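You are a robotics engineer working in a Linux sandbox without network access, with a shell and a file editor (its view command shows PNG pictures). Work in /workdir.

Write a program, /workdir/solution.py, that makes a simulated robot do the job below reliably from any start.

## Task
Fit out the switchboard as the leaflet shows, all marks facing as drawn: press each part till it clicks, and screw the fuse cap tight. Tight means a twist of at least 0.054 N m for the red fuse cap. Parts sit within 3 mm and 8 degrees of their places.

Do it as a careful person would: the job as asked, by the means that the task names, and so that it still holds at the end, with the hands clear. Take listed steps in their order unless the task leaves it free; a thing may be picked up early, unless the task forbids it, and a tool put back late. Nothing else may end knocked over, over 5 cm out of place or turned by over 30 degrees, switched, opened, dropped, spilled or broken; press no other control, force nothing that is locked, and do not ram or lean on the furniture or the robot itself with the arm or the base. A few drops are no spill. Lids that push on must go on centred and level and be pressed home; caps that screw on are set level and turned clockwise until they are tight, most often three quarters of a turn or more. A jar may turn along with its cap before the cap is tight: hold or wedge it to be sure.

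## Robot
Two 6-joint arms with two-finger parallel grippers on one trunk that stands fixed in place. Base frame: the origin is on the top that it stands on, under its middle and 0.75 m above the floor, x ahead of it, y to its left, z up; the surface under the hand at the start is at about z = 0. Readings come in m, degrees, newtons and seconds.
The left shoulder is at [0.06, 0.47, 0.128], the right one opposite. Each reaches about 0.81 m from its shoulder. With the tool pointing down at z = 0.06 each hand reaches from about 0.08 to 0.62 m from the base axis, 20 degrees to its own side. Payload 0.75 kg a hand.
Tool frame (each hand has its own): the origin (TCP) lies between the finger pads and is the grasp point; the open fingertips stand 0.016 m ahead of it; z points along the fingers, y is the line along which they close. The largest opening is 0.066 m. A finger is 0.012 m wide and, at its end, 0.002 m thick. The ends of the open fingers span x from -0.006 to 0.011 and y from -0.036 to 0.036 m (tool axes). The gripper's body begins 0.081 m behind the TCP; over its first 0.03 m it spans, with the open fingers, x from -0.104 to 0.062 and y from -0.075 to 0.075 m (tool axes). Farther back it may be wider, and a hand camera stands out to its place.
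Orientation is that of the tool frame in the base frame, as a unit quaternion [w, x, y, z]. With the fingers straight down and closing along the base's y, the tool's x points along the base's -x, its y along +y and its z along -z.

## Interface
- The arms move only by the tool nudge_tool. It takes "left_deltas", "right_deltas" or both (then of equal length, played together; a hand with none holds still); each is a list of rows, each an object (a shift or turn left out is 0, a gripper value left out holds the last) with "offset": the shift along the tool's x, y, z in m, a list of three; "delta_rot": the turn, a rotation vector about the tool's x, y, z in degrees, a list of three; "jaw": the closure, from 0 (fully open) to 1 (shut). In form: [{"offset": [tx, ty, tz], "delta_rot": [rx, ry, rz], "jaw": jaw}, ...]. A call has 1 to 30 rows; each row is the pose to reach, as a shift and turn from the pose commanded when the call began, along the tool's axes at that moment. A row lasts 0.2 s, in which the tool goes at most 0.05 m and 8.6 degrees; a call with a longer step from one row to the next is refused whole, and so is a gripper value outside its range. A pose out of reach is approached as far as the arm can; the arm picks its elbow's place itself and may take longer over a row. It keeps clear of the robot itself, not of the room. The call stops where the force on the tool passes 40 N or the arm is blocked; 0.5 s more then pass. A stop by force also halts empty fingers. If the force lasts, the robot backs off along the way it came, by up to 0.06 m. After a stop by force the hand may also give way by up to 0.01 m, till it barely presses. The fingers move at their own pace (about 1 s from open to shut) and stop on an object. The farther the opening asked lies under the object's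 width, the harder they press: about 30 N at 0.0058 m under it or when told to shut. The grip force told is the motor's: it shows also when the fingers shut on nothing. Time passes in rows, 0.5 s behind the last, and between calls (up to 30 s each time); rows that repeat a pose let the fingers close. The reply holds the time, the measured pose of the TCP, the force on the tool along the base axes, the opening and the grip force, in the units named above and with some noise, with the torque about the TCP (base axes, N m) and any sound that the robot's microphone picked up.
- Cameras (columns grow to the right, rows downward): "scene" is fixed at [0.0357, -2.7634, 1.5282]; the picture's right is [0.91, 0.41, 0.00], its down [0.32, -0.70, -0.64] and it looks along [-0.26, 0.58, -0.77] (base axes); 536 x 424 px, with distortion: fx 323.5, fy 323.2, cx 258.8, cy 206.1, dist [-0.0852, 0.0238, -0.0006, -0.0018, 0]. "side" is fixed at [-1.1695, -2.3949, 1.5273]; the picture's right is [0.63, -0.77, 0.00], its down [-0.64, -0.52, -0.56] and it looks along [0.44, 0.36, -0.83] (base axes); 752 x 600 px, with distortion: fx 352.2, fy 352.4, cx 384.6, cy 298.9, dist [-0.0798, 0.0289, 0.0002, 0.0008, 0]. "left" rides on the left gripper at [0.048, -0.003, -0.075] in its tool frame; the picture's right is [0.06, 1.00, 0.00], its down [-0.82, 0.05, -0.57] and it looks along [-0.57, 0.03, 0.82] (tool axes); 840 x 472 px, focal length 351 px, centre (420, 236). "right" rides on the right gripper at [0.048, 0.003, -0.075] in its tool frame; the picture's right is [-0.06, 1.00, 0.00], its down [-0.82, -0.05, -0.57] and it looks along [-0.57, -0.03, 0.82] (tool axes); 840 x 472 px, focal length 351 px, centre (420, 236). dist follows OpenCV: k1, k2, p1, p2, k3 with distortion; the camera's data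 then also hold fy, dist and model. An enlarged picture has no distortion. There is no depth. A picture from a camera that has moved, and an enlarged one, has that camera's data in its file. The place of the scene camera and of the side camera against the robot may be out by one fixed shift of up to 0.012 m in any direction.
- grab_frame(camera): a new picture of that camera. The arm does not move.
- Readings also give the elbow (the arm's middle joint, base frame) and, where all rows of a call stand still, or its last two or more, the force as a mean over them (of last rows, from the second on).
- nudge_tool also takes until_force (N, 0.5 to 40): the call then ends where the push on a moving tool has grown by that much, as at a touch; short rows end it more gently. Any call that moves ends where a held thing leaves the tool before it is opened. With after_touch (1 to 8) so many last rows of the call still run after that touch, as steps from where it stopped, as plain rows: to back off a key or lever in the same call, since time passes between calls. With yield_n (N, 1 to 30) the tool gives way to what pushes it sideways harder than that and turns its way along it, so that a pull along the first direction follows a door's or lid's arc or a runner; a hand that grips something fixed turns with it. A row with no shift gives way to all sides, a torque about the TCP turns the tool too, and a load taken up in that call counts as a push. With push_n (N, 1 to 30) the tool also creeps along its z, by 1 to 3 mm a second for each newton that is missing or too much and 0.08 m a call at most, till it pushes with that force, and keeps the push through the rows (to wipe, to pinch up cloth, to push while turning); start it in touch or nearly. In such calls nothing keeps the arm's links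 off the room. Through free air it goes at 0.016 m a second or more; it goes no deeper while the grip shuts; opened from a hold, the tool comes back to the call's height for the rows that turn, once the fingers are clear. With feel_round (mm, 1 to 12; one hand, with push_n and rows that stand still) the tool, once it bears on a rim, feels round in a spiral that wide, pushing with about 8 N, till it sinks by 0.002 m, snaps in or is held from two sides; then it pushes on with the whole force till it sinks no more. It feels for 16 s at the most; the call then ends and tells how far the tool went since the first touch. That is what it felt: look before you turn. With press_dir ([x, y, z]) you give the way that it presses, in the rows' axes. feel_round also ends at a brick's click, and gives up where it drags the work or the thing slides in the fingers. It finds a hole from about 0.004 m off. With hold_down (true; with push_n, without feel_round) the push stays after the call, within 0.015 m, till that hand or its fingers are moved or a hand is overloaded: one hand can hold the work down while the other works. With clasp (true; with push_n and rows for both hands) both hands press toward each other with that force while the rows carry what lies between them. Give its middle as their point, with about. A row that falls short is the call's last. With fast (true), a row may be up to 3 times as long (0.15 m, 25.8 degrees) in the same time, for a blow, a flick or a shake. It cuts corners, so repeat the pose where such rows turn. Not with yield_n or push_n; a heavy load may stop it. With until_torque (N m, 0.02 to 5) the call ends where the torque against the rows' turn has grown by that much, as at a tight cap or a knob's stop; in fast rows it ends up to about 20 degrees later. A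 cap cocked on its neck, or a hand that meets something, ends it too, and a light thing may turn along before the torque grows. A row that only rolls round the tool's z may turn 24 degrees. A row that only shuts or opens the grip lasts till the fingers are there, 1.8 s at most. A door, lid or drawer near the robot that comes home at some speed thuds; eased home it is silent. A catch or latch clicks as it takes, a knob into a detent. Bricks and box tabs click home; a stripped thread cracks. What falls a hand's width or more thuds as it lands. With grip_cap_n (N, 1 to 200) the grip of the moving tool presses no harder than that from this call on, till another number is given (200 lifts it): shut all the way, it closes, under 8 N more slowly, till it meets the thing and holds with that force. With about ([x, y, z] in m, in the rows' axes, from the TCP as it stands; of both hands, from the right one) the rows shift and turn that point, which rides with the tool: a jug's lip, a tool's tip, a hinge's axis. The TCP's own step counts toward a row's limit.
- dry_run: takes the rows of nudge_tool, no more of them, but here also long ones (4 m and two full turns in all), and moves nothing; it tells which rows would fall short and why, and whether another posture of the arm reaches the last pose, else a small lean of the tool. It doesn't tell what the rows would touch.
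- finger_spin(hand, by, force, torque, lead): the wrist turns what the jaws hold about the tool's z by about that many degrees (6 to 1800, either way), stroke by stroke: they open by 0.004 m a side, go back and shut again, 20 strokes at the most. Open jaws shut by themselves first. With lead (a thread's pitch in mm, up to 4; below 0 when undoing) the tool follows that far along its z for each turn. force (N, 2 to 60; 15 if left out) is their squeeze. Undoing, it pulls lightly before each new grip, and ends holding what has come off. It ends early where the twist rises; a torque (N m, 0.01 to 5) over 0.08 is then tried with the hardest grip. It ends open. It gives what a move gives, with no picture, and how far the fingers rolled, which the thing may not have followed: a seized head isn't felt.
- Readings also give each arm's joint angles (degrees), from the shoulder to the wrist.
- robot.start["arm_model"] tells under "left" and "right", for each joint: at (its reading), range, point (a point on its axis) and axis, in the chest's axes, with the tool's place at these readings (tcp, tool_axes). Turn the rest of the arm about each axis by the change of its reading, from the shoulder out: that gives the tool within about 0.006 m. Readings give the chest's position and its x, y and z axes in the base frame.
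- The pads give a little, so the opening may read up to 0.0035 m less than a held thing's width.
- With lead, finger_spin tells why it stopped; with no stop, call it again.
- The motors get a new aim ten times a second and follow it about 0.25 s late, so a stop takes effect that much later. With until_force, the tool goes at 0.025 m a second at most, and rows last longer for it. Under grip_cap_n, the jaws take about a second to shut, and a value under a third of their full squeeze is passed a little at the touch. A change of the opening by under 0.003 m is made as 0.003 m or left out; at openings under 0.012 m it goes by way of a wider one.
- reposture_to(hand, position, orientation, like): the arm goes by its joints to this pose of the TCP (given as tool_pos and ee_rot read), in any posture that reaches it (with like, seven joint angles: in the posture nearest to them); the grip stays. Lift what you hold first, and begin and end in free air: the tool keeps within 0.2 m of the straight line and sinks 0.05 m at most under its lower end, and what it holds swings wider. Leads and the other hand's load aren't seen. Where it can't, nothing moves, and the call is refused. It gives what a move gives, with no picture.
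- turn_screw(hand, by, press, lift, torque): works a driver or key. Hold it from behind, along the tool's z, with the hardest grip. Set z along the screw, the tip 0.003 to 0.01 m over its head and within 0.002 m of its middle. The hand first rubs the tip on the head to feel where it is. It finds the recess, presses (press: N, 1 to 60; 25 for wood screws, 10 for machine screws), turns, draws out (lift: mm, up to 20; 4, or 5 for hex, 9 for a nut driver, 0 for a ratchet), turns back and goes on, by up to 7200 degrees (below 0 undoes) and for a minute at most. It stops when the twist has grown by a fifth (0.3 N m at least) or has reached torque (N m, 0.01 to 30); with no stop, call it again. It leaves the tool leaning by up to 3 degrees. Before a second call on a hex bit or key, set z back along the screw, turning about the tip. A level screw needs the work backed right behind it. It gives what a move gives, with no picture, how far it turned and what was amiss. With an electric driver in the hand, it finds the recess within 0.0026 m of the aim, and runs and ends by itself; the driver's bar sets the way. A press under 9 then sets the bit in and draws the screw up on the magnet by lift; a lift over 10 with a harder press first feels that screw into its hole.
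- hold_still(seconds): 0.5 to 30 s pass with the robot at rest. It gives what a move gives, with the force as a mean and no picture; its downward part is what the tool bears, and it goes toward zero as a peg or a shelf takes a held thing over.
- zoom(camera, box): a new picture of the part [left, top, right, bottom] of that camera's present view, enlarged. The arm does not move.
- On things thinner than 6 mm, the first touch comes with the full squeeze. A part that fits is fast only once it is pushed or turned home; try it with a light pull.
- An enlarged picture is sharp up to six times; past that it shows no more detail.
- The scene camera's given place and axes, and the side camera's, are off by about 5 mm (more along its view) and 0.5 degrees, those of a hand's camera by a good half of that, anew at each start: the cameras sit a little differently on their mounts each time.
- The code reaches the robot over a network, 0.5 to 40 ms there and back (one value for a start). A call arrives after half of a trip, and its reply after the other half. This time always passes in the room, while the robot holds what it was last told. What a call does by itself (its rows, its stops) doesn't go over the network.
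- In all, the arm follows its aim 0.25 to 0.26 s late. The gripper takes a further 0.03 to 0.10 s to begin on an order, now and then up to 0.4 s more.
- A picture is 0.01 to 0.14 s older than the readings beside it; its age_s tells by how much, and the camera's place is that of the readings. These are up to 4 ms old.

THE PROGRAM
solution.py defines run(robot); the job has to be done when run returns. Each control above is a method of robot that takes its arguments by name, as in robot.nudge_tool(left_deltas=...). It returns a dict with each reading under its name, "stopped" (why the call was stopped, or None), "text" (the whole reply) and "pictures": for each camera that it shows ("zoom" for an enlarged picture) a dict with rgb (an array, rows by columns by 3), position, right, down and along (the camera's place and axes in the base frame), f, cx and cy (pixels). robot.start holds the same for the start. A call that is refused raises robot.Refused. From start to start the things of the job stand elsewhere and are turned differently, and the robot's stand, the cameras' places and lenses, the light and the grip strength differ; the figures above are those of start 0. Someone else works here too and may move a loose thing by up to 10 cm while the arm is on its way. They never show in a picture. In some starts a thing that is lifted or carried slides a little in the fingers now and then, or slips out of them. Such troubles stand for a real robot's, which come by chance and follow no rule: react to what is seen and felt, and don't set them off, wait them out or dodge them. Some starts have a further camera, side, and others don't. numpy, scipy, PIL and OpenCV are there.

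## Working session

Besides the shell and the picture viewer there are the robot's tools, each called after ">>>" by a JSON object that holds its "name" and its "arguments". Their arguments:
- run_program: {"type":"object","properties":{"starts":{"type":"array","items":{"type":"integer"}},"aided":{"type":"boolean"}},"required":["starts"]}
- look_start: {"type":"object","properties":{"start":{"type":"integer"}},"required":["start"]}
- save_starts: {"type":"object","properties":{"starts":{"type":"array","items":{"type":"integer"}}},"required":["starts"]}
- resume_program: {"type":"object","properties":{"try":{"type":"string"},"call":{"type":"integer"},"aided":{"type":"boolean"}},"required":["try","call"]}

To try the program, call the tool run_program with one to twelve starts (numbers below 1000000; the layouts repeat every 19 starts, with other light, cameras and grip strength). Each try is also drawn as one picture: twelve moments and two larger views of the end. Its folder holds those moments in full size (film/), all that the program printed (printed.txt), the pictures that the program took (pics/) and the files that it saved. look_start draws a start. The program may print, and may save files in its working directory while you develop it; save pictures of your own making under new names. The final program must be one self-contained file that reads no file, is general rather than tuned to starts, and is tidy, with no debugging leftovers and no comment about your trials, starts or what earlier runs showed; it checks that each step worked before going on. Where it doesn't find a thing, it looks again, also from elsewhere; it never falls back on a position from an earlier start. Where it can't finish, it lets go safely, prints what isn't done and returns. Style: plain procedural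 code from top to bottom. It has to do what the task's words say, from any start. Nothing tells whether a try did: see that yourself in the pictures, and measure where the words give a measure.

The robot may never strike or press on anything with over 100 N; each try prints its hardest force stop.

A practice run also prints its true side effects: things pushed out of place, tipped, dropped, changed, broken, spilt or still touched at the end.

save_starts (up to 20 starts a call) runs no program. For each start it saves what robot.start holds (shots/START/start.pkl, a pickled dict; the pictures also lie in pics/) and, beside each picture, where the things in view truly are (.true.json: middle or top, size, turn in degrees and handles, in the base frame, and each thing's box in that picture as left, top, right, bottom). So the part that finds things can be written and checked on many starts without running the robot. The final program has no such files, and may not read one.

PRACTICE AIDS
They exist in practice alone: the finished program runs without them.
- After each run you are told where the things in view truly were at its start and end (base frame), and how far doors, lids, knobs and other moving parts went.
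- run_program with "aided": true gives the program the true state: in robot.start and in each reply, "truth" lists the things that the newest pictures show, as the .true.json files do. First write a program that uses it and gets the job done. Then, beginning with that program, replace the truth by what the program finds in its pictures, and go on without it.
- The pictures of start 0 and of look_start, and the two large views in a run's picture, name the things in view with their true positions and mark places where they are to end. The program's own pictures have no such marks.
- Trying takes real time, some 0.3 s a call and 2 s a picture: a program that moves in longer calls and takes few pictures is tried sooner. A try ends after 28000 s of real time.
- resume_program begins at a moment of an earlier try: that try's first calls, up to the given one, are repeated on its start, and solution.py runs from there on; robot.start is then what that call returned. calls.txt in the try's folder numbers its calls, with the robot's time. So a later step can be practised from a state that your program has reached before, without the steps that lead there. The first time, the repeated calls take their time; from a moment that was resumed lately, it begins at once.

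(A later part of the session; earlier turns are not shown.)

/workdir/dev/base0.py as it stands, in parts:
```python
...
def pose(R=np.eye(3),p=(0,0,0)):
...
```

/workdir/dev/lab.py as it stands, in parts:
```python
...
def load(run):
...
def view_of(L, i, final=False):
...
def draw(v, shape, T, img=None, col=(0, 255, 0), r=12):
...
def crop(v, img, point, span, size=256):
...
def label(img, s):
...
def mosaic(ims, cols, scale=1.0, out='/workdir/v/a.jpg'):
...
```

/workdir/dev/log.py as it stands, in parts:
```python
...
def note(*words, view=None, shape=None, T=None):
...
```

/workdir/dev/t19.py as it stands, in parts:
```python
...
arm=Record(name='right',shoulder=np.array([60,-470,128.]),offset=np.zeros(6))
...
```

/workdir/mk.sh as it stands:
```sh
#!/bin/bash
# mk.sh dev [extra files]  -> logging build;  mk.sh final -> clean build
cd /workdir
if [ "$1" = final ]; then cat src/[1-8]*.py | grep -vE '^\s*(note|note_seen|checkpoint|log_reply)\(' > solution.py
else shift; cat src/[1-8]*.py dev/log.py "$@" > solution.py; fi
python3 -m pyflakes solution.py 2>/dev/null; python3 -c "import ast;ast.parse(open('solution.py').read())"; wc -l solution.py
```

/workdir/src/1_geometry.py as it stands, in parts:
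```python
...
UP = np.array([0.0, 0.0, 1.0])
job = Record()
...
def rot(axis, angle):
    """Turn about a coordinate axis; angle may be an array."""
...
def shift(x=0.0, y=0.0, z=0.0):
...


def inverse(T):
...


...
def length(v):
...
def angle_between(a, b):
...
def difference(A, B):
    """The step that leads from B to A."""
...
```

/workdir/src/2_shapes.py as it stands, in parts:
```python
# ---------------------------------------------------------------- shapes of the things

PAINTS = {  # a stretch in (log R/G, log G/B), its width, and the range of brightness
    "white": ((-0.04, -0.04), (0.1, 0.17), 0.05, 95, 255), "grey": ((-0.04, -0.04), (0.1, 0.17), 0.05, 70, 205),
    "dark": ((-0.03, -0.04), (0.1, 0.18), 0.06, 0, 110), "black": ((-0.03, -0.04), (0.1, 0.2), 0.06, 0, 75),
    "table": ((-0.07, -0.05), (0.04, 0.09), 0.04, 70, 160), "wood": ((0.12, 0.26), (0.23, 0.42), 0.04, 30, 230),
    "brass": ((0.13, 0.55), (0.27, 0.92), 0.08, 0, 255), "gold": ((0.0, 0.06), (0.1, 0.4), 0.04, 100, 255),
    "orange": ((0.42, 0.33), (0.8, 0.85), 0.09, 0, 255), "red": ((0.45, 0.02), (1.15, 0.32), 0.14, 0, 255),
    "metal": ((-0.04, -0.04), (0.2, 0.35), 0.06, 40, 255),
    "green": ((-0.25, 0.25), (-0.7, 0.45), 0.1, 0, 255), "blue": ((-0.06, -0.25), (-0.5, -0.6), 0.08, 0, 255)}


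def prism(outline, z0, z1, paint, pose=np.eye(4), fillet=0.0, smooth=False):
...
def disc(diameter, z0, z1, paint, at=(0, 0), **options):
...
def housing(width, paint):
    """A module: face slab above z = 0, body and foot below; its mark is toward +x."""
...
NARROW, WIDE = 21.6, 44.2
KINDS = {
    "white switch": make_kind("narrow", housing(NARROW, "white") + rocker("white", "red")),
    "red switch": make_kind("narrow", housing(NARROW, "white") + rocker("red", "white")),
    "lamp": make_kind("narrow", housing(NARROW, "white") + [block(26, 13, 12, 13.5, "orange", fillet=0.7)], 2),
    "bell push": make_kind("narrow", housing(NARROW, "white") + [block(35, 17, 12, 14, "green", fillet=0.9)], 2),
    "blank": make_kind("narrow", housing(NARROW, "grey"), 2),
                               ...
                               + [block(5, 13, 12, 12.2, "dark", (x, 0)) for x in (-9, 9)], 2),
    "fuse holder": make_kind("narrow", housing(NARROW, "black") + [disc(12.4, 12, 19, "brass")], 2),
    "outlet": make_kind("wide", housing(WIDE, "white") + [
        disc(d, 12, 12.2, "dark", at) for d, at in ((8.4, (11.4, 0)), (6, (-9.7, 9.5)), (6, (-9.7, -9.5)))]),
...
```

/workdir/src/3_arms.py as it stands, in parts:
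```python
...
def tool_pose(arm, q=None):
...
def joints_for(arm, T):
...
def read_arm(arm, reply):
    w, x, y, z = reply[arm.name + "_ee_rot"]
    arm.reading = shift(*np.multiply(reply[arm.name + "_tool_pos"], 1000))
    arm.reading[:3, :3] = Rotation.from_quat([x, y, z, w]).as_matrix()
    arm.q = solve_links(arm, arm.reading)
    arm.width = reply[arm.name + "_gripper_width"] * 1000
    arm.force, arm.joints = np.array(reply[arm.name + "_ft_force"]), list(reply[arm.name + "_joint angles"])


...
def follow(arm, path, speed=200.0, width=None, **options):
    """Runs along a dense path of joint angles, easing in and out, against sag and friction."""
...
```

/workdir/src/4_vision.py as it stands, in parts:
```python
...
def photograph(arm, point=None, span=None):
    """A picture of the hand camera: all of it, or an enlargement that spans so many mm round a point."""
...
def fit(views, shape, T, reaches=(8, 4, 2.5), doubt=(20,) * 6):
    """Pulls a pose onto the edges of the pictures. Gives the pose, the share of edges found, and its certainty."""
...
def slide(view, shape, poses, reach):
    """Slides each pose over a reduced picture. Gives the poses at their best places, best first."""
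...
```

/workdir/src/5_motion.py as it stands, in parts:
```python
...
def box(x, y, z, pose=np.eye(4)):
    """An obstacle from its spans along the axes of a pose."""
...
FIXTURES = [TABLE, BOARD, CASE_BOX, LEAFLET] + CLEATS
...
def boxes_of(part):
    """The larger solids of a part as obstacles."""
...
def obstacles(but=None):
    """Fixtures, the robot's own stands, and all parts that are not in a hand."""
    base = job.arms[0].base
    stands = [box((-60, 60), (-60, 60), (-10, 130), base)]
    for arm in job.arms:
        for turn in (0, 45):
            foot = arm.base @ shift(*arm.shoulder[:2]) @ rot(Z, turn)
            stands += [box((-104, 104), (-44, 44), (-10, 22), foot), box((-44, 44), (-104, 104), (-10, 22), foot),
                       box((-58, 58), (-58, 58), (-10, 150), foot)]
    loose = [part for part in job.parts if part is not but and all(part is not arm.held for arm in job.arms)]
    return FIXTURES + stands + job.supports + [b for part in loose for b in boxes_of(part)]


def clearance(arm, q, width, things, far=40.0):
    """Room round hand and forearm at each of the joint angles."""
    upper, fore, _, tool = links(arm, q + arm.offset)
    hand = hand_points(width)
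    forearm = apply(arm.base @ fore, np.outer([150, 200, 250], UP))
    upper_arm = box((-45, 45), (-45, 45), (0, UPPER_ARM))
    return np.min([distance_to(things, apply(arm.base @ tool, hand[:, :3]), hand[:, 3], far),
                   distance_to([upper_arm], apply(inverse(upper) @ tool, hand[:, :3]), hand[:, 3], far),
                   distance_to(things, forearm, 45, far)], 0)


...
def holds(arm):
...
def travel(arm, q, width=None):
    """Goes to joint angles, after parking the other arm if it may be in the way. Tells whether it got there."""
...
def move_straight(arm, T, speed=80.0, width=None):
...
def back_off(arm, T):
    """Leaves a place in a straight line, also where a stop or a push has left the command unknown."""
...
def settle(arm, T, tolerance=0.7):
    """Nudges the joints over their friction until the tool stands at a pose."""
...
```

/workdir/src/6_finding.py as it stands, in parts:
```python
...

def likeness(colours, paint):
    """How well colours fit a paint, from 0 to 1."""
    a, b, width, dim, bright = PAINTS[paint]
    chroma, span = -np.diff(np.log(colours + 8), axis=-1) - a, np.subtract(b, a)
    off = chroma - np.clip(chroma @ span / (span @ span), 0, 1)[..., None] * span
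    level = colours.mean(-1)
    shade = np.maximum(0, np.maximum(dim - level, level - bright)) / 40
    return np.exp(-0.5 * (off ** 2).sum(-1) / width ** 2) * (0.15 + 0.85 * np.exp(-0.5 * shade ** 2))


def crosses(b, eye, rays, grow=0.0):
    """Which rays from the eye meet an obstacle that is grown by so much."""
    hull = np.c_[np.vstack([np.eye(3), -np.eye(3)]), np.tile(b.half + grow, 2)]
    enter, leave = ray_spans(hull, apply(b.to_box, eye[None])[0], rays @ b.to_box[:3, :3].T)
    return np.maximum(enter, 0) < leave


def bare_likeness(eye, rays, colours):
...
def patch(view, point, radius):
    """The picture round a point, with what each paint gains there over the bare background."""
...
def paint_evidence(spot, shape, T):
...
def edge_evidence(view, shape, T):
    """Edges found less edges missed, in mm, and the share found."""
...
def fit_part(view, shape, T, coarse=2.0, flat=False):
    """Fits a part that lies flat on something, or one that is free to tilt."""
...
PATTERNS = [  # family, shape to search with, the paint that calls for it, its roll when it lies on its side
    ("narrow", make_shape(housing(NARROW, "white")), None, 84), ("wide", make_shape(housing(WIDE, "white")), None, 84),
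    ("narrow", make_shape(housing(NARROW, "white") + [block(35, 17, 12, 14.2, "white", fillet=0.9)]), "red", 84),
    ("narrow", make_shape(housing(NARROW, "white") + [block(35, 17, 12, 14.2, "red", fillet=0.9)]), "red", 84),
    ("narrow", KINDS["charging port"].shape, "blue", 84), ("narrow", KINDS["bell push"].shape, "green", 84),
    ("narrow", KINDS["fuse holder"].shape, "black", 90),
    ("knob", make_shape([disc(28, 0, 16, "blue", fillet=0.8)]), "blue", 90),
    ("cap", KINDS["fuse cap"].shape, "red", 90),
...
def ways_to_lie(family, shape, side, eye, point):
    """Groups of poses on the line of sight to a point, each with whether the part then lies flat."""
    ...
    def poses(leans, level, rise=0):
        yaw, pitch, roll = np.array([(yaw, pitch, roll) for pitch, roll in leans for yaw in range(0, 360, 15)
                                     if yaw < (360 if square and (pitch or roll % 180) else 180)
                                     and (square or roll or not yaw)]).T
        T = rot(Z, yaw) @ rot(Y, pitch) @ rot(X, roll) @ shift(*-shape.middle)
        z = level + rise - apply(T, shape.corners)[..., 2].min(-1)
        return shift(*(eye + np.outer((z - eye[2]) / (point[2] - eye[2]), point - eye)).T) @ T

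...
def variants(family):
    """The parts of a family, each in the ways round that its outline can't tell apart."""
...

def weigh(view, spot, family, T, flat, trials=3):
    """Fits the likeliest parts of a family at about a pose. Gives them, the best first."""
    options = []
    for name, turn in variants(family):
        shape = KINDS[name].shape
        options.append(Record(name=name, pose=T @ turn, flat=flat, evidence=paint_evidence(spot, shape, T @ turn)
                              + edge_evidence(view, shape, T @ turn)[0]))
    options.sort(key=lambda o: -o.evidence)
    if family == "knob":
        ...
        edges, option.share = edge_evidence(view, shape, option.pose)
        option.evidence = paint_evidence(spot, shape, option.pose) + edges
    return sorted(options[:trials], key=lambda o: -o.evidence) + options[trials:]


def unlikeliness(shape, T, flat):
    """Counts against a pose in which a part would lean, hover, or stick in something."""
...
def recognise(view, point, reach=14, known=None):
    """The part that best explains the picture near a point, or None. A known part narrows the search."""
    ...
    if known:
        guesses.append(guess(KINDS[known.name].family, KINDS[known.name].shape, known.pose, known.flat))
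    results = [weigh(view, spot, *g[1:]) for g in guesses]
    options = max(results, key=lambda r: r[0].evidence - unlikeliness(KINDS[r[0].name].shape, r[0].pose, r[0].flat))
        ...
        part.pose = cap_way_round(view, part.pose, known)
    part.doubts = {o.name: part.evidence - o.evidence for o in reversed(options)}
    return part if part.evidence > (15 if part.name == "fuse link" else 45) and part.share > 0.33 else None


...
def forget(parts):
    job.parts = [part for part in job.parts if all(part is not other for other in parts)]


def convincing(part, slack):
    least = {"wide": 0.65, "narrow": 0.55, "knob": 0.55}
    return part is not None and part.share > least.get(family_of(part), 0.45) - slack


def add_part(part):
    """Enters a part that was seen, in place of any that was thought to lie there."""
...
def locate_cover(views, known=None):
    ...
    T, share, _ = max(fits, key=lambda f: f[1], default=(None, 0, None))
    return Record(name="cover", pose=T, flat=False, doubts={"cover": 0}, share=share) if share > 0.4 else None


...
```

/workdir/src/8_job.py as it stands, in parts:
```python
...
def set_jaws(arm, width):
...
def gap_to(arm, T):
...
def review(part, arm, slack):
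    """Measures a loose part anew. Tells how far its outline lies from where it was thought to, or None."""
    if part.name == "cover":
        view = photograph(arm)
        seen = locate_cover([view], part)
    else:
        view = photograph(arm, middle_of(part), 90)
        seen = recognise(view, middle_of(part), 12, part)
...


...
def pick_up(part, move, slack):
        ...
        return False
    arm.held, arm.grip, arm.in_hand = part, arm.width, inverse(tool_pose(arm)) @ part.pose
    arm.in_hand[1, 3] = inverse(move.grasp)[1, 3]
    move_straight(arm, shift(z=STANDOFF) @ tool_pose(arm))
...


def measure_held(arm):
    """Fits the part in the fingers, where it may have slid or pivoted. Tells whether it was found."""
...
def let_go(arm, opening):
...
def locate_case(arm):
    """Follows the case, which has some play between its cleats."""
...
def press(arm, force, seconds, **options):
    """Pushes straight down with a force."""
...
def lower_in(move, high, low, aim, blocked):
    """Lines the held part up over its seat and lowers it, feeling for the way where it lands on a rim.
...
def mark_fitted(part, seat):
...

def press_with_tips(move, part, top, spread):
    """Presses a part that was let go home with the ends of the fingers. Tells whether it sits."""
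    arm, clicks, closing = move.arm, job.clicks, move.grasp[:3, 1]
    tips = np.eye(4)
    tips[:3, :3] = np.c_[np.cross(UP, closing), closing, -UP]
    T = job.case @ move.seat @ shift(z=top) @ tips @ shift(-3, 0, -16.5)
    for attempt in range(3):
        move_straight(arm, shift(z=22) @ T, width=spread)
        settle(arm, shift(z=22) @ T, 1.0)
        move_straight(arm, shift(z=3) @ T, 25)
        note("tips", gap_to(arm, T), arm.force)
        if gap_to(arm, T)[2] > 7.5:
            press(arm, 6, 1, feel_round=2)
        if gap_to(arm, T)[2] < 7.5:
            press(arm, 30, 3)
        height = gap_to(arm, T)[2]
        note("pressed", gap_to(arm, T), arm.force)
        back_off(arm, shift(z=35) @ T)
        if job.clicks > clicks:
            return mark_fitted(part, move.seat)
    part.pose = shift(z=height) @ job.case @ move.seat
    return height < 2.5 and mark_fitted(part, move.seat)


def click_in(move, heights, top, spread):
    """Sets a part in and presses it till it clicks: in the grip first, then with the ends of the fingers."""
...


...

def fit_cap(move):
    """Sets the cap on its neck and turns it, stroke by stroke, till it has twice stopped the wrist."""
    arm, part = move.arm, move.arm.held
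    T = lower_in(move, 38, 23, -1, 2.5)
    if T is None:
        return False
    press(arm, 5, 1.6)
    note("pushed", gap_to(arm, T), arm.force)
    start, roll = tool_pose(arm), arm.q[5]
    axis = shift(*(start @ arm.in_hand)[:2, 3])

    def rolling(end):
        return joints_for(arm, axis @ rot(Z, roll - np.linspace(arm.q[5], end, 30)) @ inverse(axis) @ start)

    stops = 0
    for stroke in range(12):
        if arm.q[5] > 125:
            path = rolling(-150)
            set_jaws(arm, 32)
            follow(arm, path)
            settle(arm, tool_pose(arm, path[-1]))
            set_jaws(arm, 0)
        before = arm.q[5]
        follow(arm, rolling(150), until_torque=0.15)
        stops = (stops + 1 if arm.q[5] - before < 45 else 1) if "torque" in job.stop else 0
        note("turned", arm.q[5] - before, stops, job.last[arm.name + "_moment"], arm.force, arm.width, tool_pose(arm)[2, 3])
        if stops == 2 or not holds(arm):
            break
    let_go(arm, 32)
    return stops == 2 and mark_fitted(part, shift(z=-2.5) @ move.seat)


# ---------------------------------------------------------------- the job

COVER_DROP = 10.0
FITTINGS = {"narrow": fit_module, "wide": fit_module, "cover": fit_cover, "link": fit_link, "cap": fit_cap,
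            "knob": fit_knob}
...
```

View /workdir/v/a.jpg

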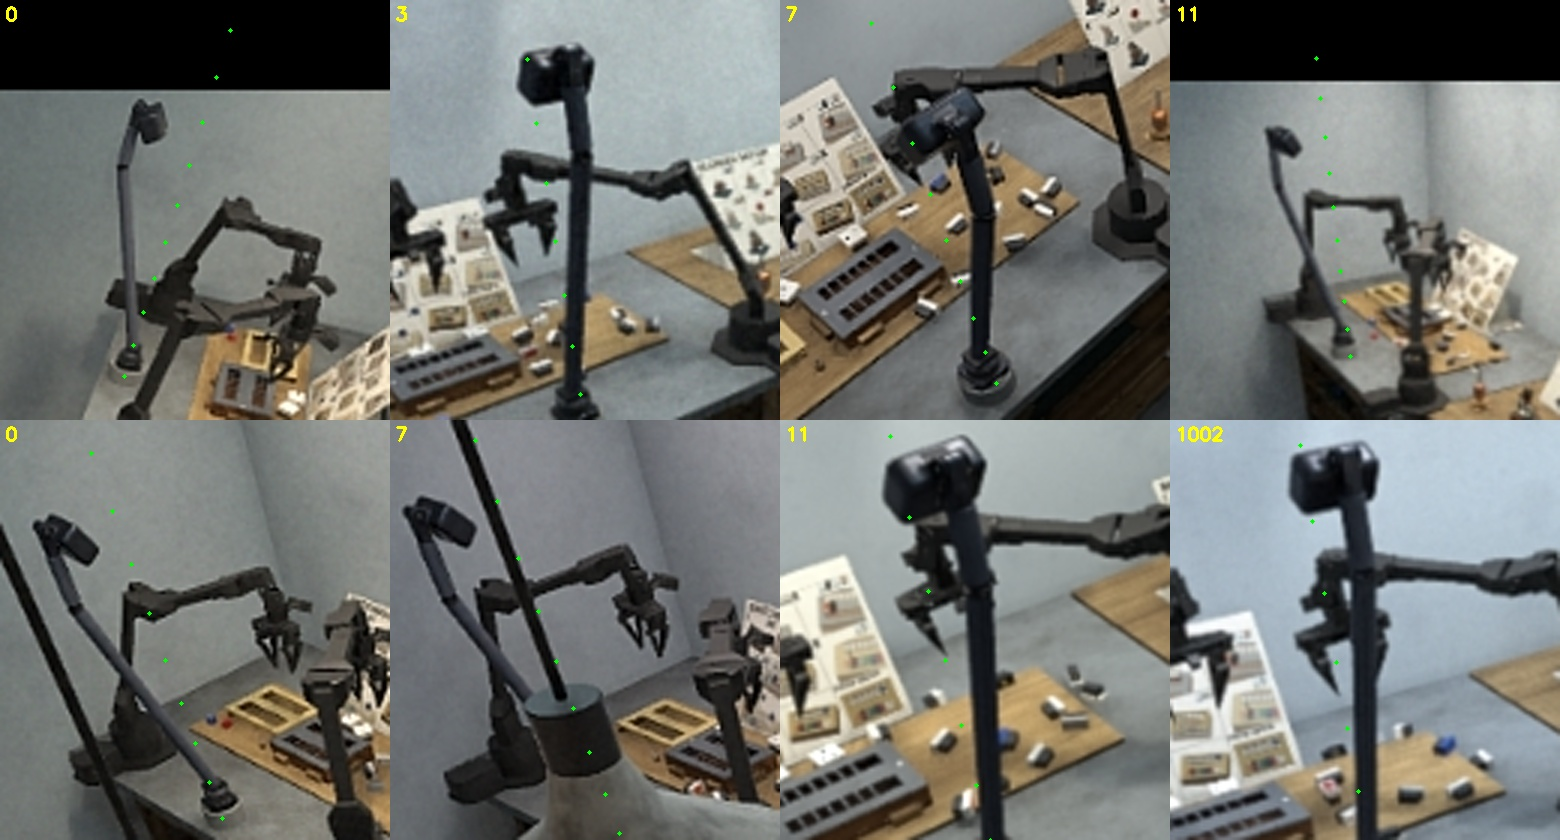

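```bash
cd /workdir && cp -r src src_020 && python3 - <<'E'
import re
def sub(f,a,b,n=1):
    s=open(f).read();assert s.count(a)>=1,(f,a);open(f,'w').write(s.replace(a,b) if n==0 else s.replace(a,b,n))
# fuse holder hole
sub('src/2_shapes.py','''housing(NARROW, "black") + [disc(12.4, 12, 19, "brass")], 2),''','''housing(NARROW, "black")
                             + [disc(12.4, 12, 19, "brass"), disc(8, 19, 19.1, "bore")], 2),''')
sub('src/2_shapes.py','''    "metal": ((-0.04, -0.04), (0.2, 0.35), 0.06, 40, 255),
''','''    "metal": ((-0.04, -0.04), (0.2, 0.35), 0.06, 40, 255), "bore": ((0.0, 0.0), (0.35, 0.9), 0.12, 0, 110),
''')
# mast
sub('src/5_motion.py','''    stands = [box((-60, 60), (-60, 60), (-10, 130), base)]
''','''    stands = [box((-55, 55), (-55, 55), (-10, 120), base),
              box((-22, 22), (-22, 22), (0, 700), base @ shift(z=90) @ rot(Y, -14))]
''')
sub('src/5_motion.py','np.outer([150, 200, 250], UP)','np.outer([100, 150, 200, 250, 300], UP)')
sub('src/5_motion.py',"Fixtures, the robot's own stands, and","Fixtures, the robot's own mast and stands, and")
# glare
sub('src/6_finding.py','''def likeness(colours, paint):
    """How well colours fit a paint, from 0 to 1."""
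    a, b, width, dim, bright = PAINTS[paint]
    chroma, span = -np.diff(np.log(colours + 8), axis=-1) - a, np.subtract(b, a)
    off = chroma - np.clip(chroma @ span / (span @ span), 0, 1)[..., None] * span
    level = colours.mean(-1)
    shade = np.maximum(0, np.maximum(dim - level, level - bright)) / 40
    return np.exp(-0.5 * (off ** 2).sum(-1) / width ** 2) * (0.15 + 0.85 * np.exp(-0.5 * shade ** 2))
''','''def likeness(colours, paint):
    """How well colours fit a paint, from 0 to 1. Glare washes the glossy paints out toward white."""
    a, b, width, dim, bright = PAINTS[paint]
    chroma, level = -np.diff(np.log(colours + 8), axis=-1), colours.mean(-1)

    def nearness(start, end, spread):
        way, span = chroma - start, np.subtract(end, start)
        off = way - np.clip(way @ span / (span @ span), 0, 1)[..., None] * span
        return np.exp(-0.5 * (off ** 2).sum(-1) / spread ** 2)

    shade = np.maximum(0, np.maximum(dim - level, level - bright)) / 40
    match = nearness(a, b, width) * (0.15 + 0.85 * np.exp(-0.5 * shade ** 2))
    if paint in GLOSSY:
        pale = np.multiply(a, 0.2) + [0.02, 0.04]
        match = np.maximum(match, 0.5 * nearness(pale, a, 0.04) * np.clip((colours.max(-1) - 170) / 50, 0, 1))
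    return match
''')
sub('src/2_shapes.py','''(-0.5, -0.6), 0.08, 0, 255)}
''','''(-0.5, -0.6), 0.08, 0, 255)}
GLOSSY = ("orange", "red", "green", "blue")
''')
# evidence of earlier pictures
sub('src/6_finding.py','''def weigh(view, spot, family, T, flat, trials=3):
    """Fits the likeliest parts of a family at about a pose. Gives them, the best first."""
    options = []
    for name, turn in variants(family):
        shape = KINDS[name].shape
        options.append(Record(name=name, pose=T @ turn, flat=flat, evidence=paint_evidence(spot, shape, T @ turn)
                              + edge_evidence(view, shape, T @ turn)[0]))
''','''def prejudice(known, name, T):
    """What earlier pictures of a part count against its being the named one at about a pose."""
    if not known:
        return 0.0
    alike = [doubt for other, turn, doubt in known.rivals
             if other == name and length(difference(known.pose @ turn, T)[3:]) < 40]
    return 0.7 * min(min(alike, default=known.doubts.get(name, 0.0)), 250)


def weigh(view, spot, known, family, T, flat, trials=3):
    """Fits the likeliest parts of a family at about a pose. Gives them, the best first."""
    options = []
    for name, turn in variants(family):
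        shape, prior = KINDS[name].shape, prejudice(known, name, T @ turn)
        evidence = paint_evidence(spot, shape, T @ turn) + edge_evidence(view, shape, T @ turn)[0] - prior
        options.append(Record(name=name, pose=T @ turn, flat=flat, prior=prior, evidence=evidence))
''')
sub('src/6_finding.py','''option.evidence = paint_evidence(spot, shape, option.pose) + edges
''','''option.evidence = paint_evidence(spot, shape, option.pose) + edges - option.prior
''')
sub('src/6_finding.py','weigh(view, spot, *g[1:])','weigh(view, spot, known, *g[1:])')
sub('src/6_finding.py','''    part.doubts = {o.name: part.evidence - o.evidence for o in reversed(options)}
''','''    part.rivals = [(o.name, inverse(part.pose) @ o.pose, max(0, part.evidence - o.evidence)) for o in options]
    part.doubts = {name: doubt for name, _, doubt in reversed(part.rivals)}
''')
# supports belong to their parts till these are taken
sub('src/6_finding.py','''    job.parts = [part for part in job.parts if all(part is not other for other in parts)]
''','''    job.parts = [part for part in job.parts if all(part is not other for other in parts)]


def support_of(part):
    """What a part rests on, as obstacles: the cover's blocks or the link's stand."""
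    if part.name == "cover" and part.pose[2, 3] < 40:
        return [box((-88, 88), (-118, 118), (-26, 0), part.pose)]
    return [box((-9, 9), (-9, 9), (-16, -4), part.pose)] if part.in_stand else []
''')
sub('src/6_finding.py','''    if part.name == "cover":
        job.supports.append(box((-88, 88), (-118, 118), (-26, 0), part.pose))
    if part.name == "fuse link" and part.in_stand:
        job.supports.append(box((-9, 9), (-9, 9), (-16, -4), part.pose))
''','')
sub('src/6_finding.py','''    return Record(name="cover", pose=T, flat=False, doubts={"cover": 0}, share=share) if share > 0.4 else None''',
'''    return Record(name="cover", pose=T, in_stand=False, doubts={"cover": 0}, share=share) if share > 0.4 else None''')
sub('src/5_motion.py','''    loose = [part for part in job.parts if part is not but and all(part is not arm.held for arm in job.arms)]
    return FIXTURES + stands + job.supports + [b for part in loose for b in boxes_of(part)]
''','''    lying = [part for part in job.parts if all(part is not arm.held for arm in job.arms)]
    supports = job.supports + [b for part in lying for b in support_of(part)]
    return FIXTURES + stands + supports + [b for part in lying if part is not but for b in boxes_of(part)]
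''')
sub('src/8_job.py','''    arm.held, arm.grip, arm.in_hand = part, arm.width, inverse(tool_pose(arm)) @ part.pose
''','''    job.supports, part.in_stand = job.supports + support_of(part), False
    arm.held, arm.grip, arm.in_hand = part, arm.width, inverse(tool_pose(arm)) @ part.pose
''')
sub('src/3_arms.py','''    arm.force, arm.joints = np.array(reply[arm.name + "_ft_force"]), list(reply[arm.name + "_joint angles"])
''','''    arm.force, arm.moment = np.array(reply[arm.name + "_ft_force"]), np.array(reply[arm.name + "_moment"])
    arm.joints = list(reply[arm.name + "_joint angles"])
''')
sub('src/7_handling.py','''(np.maximum(45 - q[..., 2], 0) / 12) ** 2 \\
        + (np.maximum(35 - q[..., 4], 0) / 10) ** 2 + (q[..., 3] / 90) ** 2 + (q[..., 5] / 170) ** 4''','''(np.maximum(52 - q[..., 2], 0) / 8) ** 2 \\
        + (np.maximum(q[..., 2] - 135, 0) / 5) ** 2 + (np.maximum(35 - q[..., 4], 0) / 10) ** 2 \\
        + (q[..., 3] / 90) ** 2 + (q[..., 5] / 170) ** 4''')
E
cat dev/t15.py dev/r15.sh; cat dev/t19.py
```

```text
exec(open('/workdir/dev/lab.py').read())
NAME={'white switch':'white switch','red switch':'red switch','orange pilot lamp':'lamp','green bell push':'bell push','grey blank':'blank','blue charging port':'charging port','black fuse holder':'fuse holder','three-pin outlet':'outlet','fan regulator':'regulator','blue regulator knob':'knob','red fuse cap':'fuse cap'}
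which=int(sys.argv[1]);ims=[];st=[];t=time.process_time()
for run in DATA:
    L=load(run);by={}
    for i,e in enumerate(L):
        if e[0]=='view' and isinstance(e[3],tuple): by.setdefault((e[3][1][0],tuple(e[3][1][1])),[]).append(i)
    for (n,p),idx in by.items():
        if n not in NAME or len(idx)!=3: continue
        v=view_of(L,idx[which]);p=np.array(p);r=recognise(v,point_at(v,pixels_of(v,p[None])[0],20)+np.random.default_rng(idx[0]).normal(0,3,3)*[1,1,0])
        tilt=angle_between(r.pose[:3,2],UP);tt=v.tag[1][3];d=length(middle_of(r)-p);m=r.evidence-r.rivals[0].evidence
        ok=(r.name==NAME[n] or any(o.name==NAME[n] and o.evidence>r.evidence-15 for o in r.rivals)) and abs(tilt-tt)<7 and d<4.5;st.append((ok,r.evidence,r.share,m))
        if not ok: ims.append(label(crop(v,draw(v,KINDS[r.name].shape,r.pose,r=6 if which==0 else 14),p,80,200),f'{run[9:]} {v.index} {NAME[n]} {tt}\n{r.name} {tilt:.0f} d{d:.0f}\ne{r.evidence:.0f} s{r.share:.2f} m{m:.0f}'))
st=np.array(st);print(which,len(st),st[:,0].sum(),(time.process_time()-t)/len(st),np.percentile(st[st[:,0]>0,1:],[0,3,10,50],axis=0).T.round(2).tolist())
mosaic(ims[:32],8,out=f'v/b{which}.jpg')
export OMP_NUM_THREADS=1 OPENBLAS_NUM_THREADS=1; (python3 dev/t15.py $1 & python3 dev/t15.py $2; wait); python3 -c "
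import cv2,numpy as np
cv2.imwrite('v/a.jpg',np.vstack([cv2.imread(f'v/b{i}.jpg') for i in ($1,$2)]))"
exec(open('/workdir/dev/lab.py').read())
L=pickle.load(open('/workdir/runs/012_start0/log.pkl','rb'))
arm=Record(name='right',shoulder=np.array([60,-470,128.]),offset=np.zeros(6))
cmd=None;n=0;R=[]
for e in L:
    if e[0]!='act': continue
    k=e[2];read_arm(arm,e[3])
    if e[1]=='reposture_to' and k['hand']=='right':
        w,x,y,z=k['orientation'];cmd=shift(*np.multiply(k['position'],1000));cmd[:3,:3]=Rotation.from_quat([x,y,z,w]).as_matrix()
    if 'right_deltas' in k:
        Ts=[cmd@moved(np.eye(4),np.r_[np.multiply(r['offset'],1000),r['delta_rot']]) for r in k['right_deltas']];cmd=Ts[-1];qs=solve_links(arm,np.array(Ts))
    n+=1
    if n<6: continue
    T=links(arm,arm.q)[3];J=np.array([difference(links(arm,arm.q+0.01*d)[3],T)/0.01*np.r_[[0.001*57.3]*3,1,1,1] for d in np.eye(6)])
    F=np.r_[e[3].get('right_mean force',e[3]['right_ft_force']),e[3]['right_moment']];tau=J@F
    R.append(np.r_[tau,qs[-1]+sag(arm,qs[-1])-arm.q,e[1]=='hold_still',arm.q])
R=np.array(R)
for j in range(6):
    for sel in (R[:,12]==0,R[:,12]==1):
        A=np.c_[R[sel,6+j],np.ones(sel.sum())];c=np.linalg.lstsq(A,R[sel,j],rcond=None)[0]
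        print(j,'tau std',R[sel,j].std().round(3),'lag std',R[sel,6+j].std().round(2),'fit',c,'corr',np.corrcoef(R[sel,j],R[sel,6+j])[0,1].round(2),end=' | ')
    print()
print(np.corrcoef(R[:,:12].T)[:6,6:])
print(R[75:100,[1,2,4,7,8,10]])
```

```bash
cd /workdir && sed -i 's/m=r.evidence-r.rivals\[0\].evidence/m=(sorted(r.doubts.values())+[999])[1]/; s/(r.name==NAME\[n\] or any(o.name==NAME\[n\] and o.evidence>r.evidence-15 for o in r.rivals))/r.doubts.get(NAME[n],99)<15/' dev/t15.py && cat > dev/t33.py <<'E'
exec(open('/workdir/dev/lab.py').read())
L=load('020_start45')
for i,p in ((976,(-170.8,-68.9,16.5)),(1066,(-170.8,-68.9,16.5)),(1152,(-170.8,-68.9,16.5)),(792,(-170,-70,17.6)),(836,(-171.4,139.2,14.4)),(755,(-171.5,140.3,15.2))):
    r=recognise(view_of(L,i),np.array(p),12);print(i,r.name,round(r.share,2),{k:round(v) for k,v in r.doubts.items()},[round(d) for n,_,d in r.rivals if n==r.name])
E
python3 dev/t33.py; time bash dev/r15.sh 1 2
```

```text
976 red switch 0.63 {'charging port': 349, 'fuse holder': 260, 'lamp': 198, 'bell push': 187, 'blank': 84, 'white switch': 32, 'red switch': 0} [0, 14]
1066 red switch 0.64 {'charging port': 357, 'fuse holder': 269, 'lamp': 202, 'bell push': 195, 'blank': 95, 'white switch': 48, 'red switch': 0} [0, 11]
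1152 red switch 0.64 {'charging port': 301, 'fuse holder': 227, 'lamp': 172, 'bell push': 155, 'blank': 50, 'red switch': 0, 'white switch': 4} [0, 16]
792 fuse holder 0.58 {'charging port': 458, 'bell push': 349, 'red switch': 314, 'lamp': 207, 'white switch': 74, 'blank': 21, 'fuse holder': 0} [0]
836 blank 0.62 {'charging port': 481, 'bell push': 378, 'red switch': 372, 'lamp': 235, 'fuse holder': 194, 'white switch': 41, 'blank': 0} [0]
2 172 168.0 2.029200672343023 [[79.22, 119.36, 170.15, 423.19], [0.39, 0.54, 0.6, 0.7], [0.0, 0.29, 2.49, 62.25]]Traceback (most recent call last):
  File "/workdir/dev/t33.py", line 4, in <module>
    r=recognise(view_of(L,i),np.array(p),12);print(i,r.name,round(r.share,2),{k:round(v) for k,v in r.doubts.items()},[round(d) for n,_,d in r.rivals if n==r.name])
                                                     ^^^^^^
AttributeError: 'NoneType' object has no attribute 'name'
Traceback (most recent call last):
  File "/workdir/dev/t15.py", line 11, in <module>
    tilt=angle_between(r.pose[:3,2],UP);tt=v.tag[1][3];d=length(middle_of(r)-p);m=(sorted(r.doubts.values())+[999])[1]
                       ^^^^^^
AttributeError: 'NoneType' object has no attribute 'pose'

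real	5m51.428s
user	9m32.105s
sys	0m0.430s
```

View /workdir/v/a.jpg

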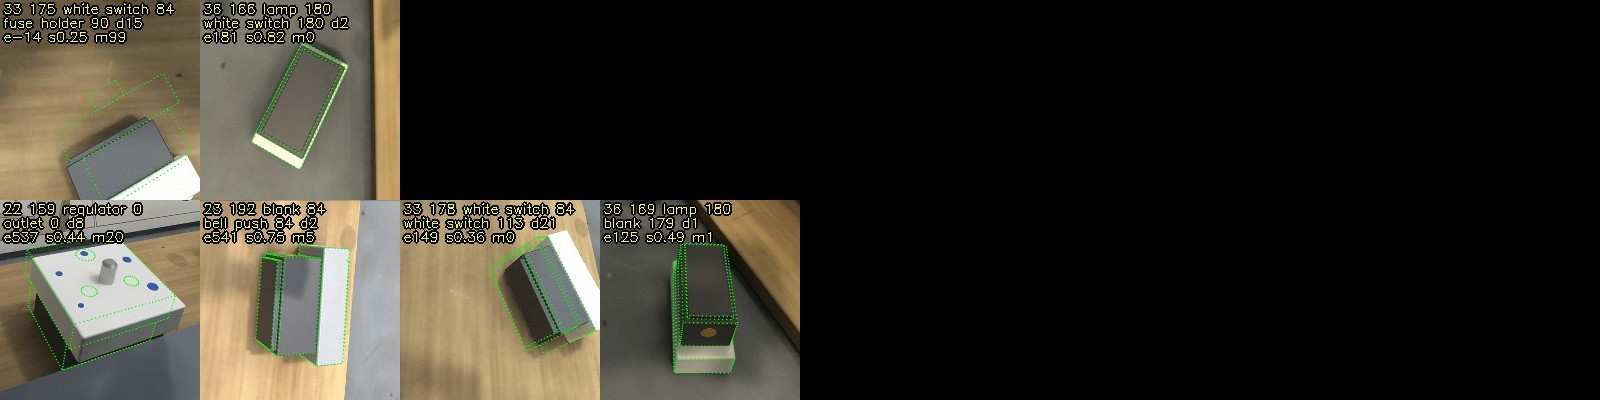

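```bash
cd /workdir && cat > dev/t34.py <<'E'
exec(open('/workdir/dev/lab.py').read())
L=load('020_start45');v=view_of(L,755);point=np.array((-171.5,140.3,15.2));reach=12
spot=patch(v,point,34+reach);ims=[]
for family, shape, paint, side in PATTERNS[:2]:
    for poses, flat in ways_to_lie(family, shape, side, v.pose[:3, 3], point):
        for T in slide(spot, shape, poses, 1.3 * reach)[:2]:
            T=fit_part(v,shape,T,2,flat);e=edge_evidence(v,shape,T);p=paint_evidence(spot,shape,T)
            s=f'{family} t{angle_between(T[:3,2],UP):.0f} e{e[0]:.0f} s{e[1]:.2f} p{p:.0f} u{unlikeliness(shape,T,flat):.0f}';print(s)
            ims.append(label(crop(v,draw(v,shape,T),point,80,250),s))
mosaic(ims[:12],6)
E
python3 dev/t34.py
```

```text
narrow t0 e-20 s0.23 p-73 u0
narrow t0 e-22 s0.21 p-74 u0
narrow t84 e-69 s0.14 p-44 u0
narrow t84 e-56 s0.12 p-68 u0
narrow t180 e-51 s0.19 p-128 u0
narrow t180 e-59 s0.18 p-132 u0
narrow t88 e-26 s0.25 p-99 u53
narrow t88 e-14 s0.27 p-86 u41
wide t0 e-40 s0.17 p-51 u0
wide t0 e-24 s0.20 p-55 u0
wide t84 e-73 s0.16 p-69 u0
wide t84 e-72 s0.16 p-91 u0
wide t180 e-59 s0.19 p-106 u0
wide t180 e-102 s0.13 p-106 u0
wide t68 e-29 s0.20 p-38 u47
wide t88 e-57 s0.18 p-53 u44
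```

View /workdir/v/a.jpg

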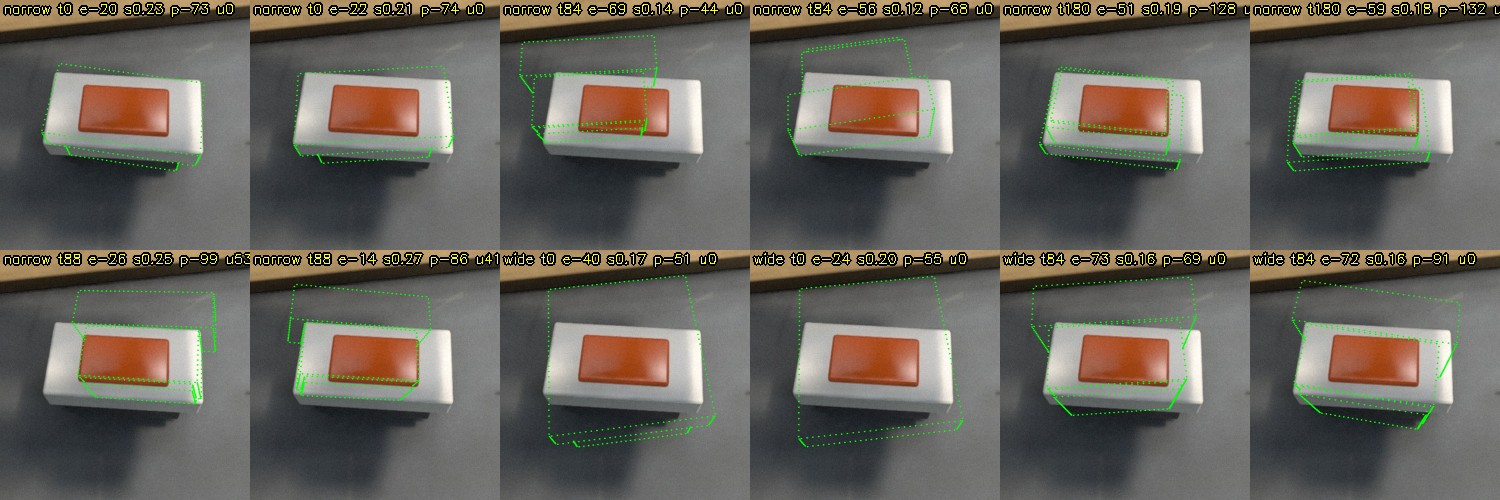

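```bash
cd /workdir && cat > dev/ed.py <<'E'
def sub(f,a,b):
    f='/workdir/src/'+[x for x in __import__('os').listdir('/workdir/src') if x.startswith(str(f))][0]
    s=open(f).read();assert s.count(a)==1,(f,s.count(a),a);open(f,'w').write(s.replace(a,b))
def between(f,a,b,new):
    f='/workdir/src/'+[x for x in __import__('os').listdir('/workdir/src') if x.startswith(str(f))][0]
    s=open(f).read();assert s.count(a)==1,(f,a);i=s.index(a);j=s.index(b,i+1) if b else len(s);open(f,'w').write(s[:i]+new+s[j:])
E
python3 - <<'E'
exec(open('dev/ed.py').read())
sub(6,'for yaw in range(0, 360, 15)\n','for yaw in range(0, 360, 10)\n')
sub(6,'''    ("narrow", KINDS["fuse holder"].shape, "black", 90),
''','''    ("narrow", KINDS["lamp"].shape, "orange", 84), ("narrow", KINDS["fuse holder"].shape, "black", 90),
''')
between(8,'def press_with_tips','def click_in','''def press_with_tips(move, part, top, spread):
    """Presses a part that was let go home with the ends of the fingers. Tells whether it sits."""
    arm, clicks, height = move.arm, job.clicks, np.inf
    tips = move.grasp.copy()
    tips[:3, 3] = top * UP
    T = job.case @ move.seat @ tips @ shift(-3, 0, -16.5)
    for attempt in range(3):
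        if not travel(arm, joints_for(arm, shift(z=22) @ T), spread):
            break
        settle(arm, shift(z=22) @ T, 1.0)
        move_straight(arm, shift(z=3) @ T, 25)
        note("tips", gap_to(arm, T), arm.force)
        if gap_to(arm, T)[2] > 7.5:
            press(arm, 6, 1, feel_round=2)
        if gap_to(arm, T)[2] < 7.5:
            press(arm, 30, 3)
        height = gap_to(arm, T)[2]
        note("pressed", gap_to(arm, T), arm.force, job.clicks - clicks)
        back_off(arm, shift(z=35) @ T)
        if job.clicks > clicks:
            return mark_fitted(part, move.seat)
    return abs(height) < 2.5 and mark_fitted(part, move.seat)


''')
between(8,'def fit_cap','# ------','''def fit_cap(move):
    """Sets the cap on its neck and turns it, stroke by stroke, till it withstands a twist well over that asked."""
    arm, part = move.arm, move.arm.held
    T = lower_in(move, 38, 23, -1, 2.5)
    if T is None:
        return False
    press(arm, 5, 1.6)
    note("pushed", gap_to(arm, T), arm.force)
    start, roll = tool_pose(arm), arm.q[5]
    axis = shift(*(start @ arm.in_hand)[:2, 3])

    def rolling(end):
        return joints_for(arm, axis @ rot(Z, roll - np.linspace(arm.q[5], end, 30)) @ inverse(axis) @ start)

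    for stroke in range(8):
        if arm.q[5] > 120:
            path = rolling(-150)
            set_jaws(arm, 32)
            follow(arm, path)
            settle(arm, tool_pose(arm, path[-1]))
            set_jaws(arm, 0)
        follow(arm, rolling(145), until_torque=0.15)
        note("turned", arm.q[5], job.stop[:20], arm.moment * 100, arm.force, arm.width, tool_pose(arm)[2, 3])
        if "torque" in job.stop:
            follow(arm, rolling(arm.q[5] + 20))
            note("twist", arm.q[5], arm.moment * 100, arm.force, arm.width)
            if arm.moment[2] > 0.18 and holds(arm):
                let_go(arm, 32)
                return mark_fitted(part, shift(z=-2.5) @ move.seat)
        if not holds(arm):
            break
    back_off(arm, shift(z=38) @ T)
    return False


''')
E
cat > dev/x8.py <<'E'


STEPS = [STEPS[i] for i in (6, 8, 15, 16, 17)]
_fit_knob = fit_knob
def shot(arm, word):
    shape = KINDS["knob"].shape; T = tool_pose(arm) @ arm.in_hand
    note(word, view=photograph(arm, T[:3, 3], 70), shape=shape, T=T)
def knob_trials(move):
    arm = move.arm
    for k, off in enumerate([(0, 0), (0.7, 0.7), (-1.5, 0), (0, -1.5), (1.5, -1.5), (-1, 2.5)]):
        if not holds(arm) or job.clicks > 2: break
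        travel(arm, joints_for(arm, shift(z=32) @ job.case @ move.seat @ inverse(arm.in_hand)))
        measure_held(arm); locate_case(arm)
        T = job.case @ move.seat @ inverse(arm.in_hand); A = shift(*off) @ T
        move_straight(arm, shift(z=12) @ A, 45); settle(arm, shift(z=12) @ A, 0.6)
        note("K hover", off, gap_to(arm, T), arm.force, arm.q)
        move_straight(arm, shift(z=1) @ A, 25)
        note("K down", gap_to(arm, T), arm.force)
        press(arm, 5, 1.6)
        note("K press5", gap_to(arm, T), arm.force); shot(arm, "K p5")
        press(arm, 8, 1, feel_round=3)
        note("K felt", gap_to(arm, T), arm.force, job.clicks); shot(arm, "K felt")
        back_off(arm, shift(z=32) @ T)
    return fit_knob(move)
def fit_knob(move):
    arm, part = move.arm, move.arm.held
    T = lower_in(move, 32, 12, 1, 5)
    if T is None: return False
    press(arm, 5, 1.6)
    note("K press5", gap_to(arm, T), arm.force)
    let_go(arm, move.width + 8)
    shape = KINDS["knob"].shape; S = job.case @ move.seat
    def look(word):
        view = photograph(arm, S[:3, 3] + 10 * UP, 70)
        fits = [fit([view], shape, shift(z=z) @ S, (12, 6, 3), (0.5, 0.5, 3, 3, 3, 10)) for z in (0, 4, 8)]
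        seen, share, _ = max(fits, key=lambda f: f[1])
        note(word, difference(seen, S), share, view=view, shape=shape, T=seen)
    look("K set")
    ok = press_with_tips(move, part, 16, 14)
    set_jaws(arm, 50); look("K end")
    return ok
FITTINGS["knob"] = knob_trials
E
./mk.sh dev dev/x8.py; python3 dev/t33.py | tail -1
```

```text
1759 solution.py
755 lamp 0.59 {'charging port': 433, 'bell push': 305, 'fuse holder': 280, 'red switch': 221, 'white switch': 171, 'blank': 135, 'lamp': 0} [0]
```

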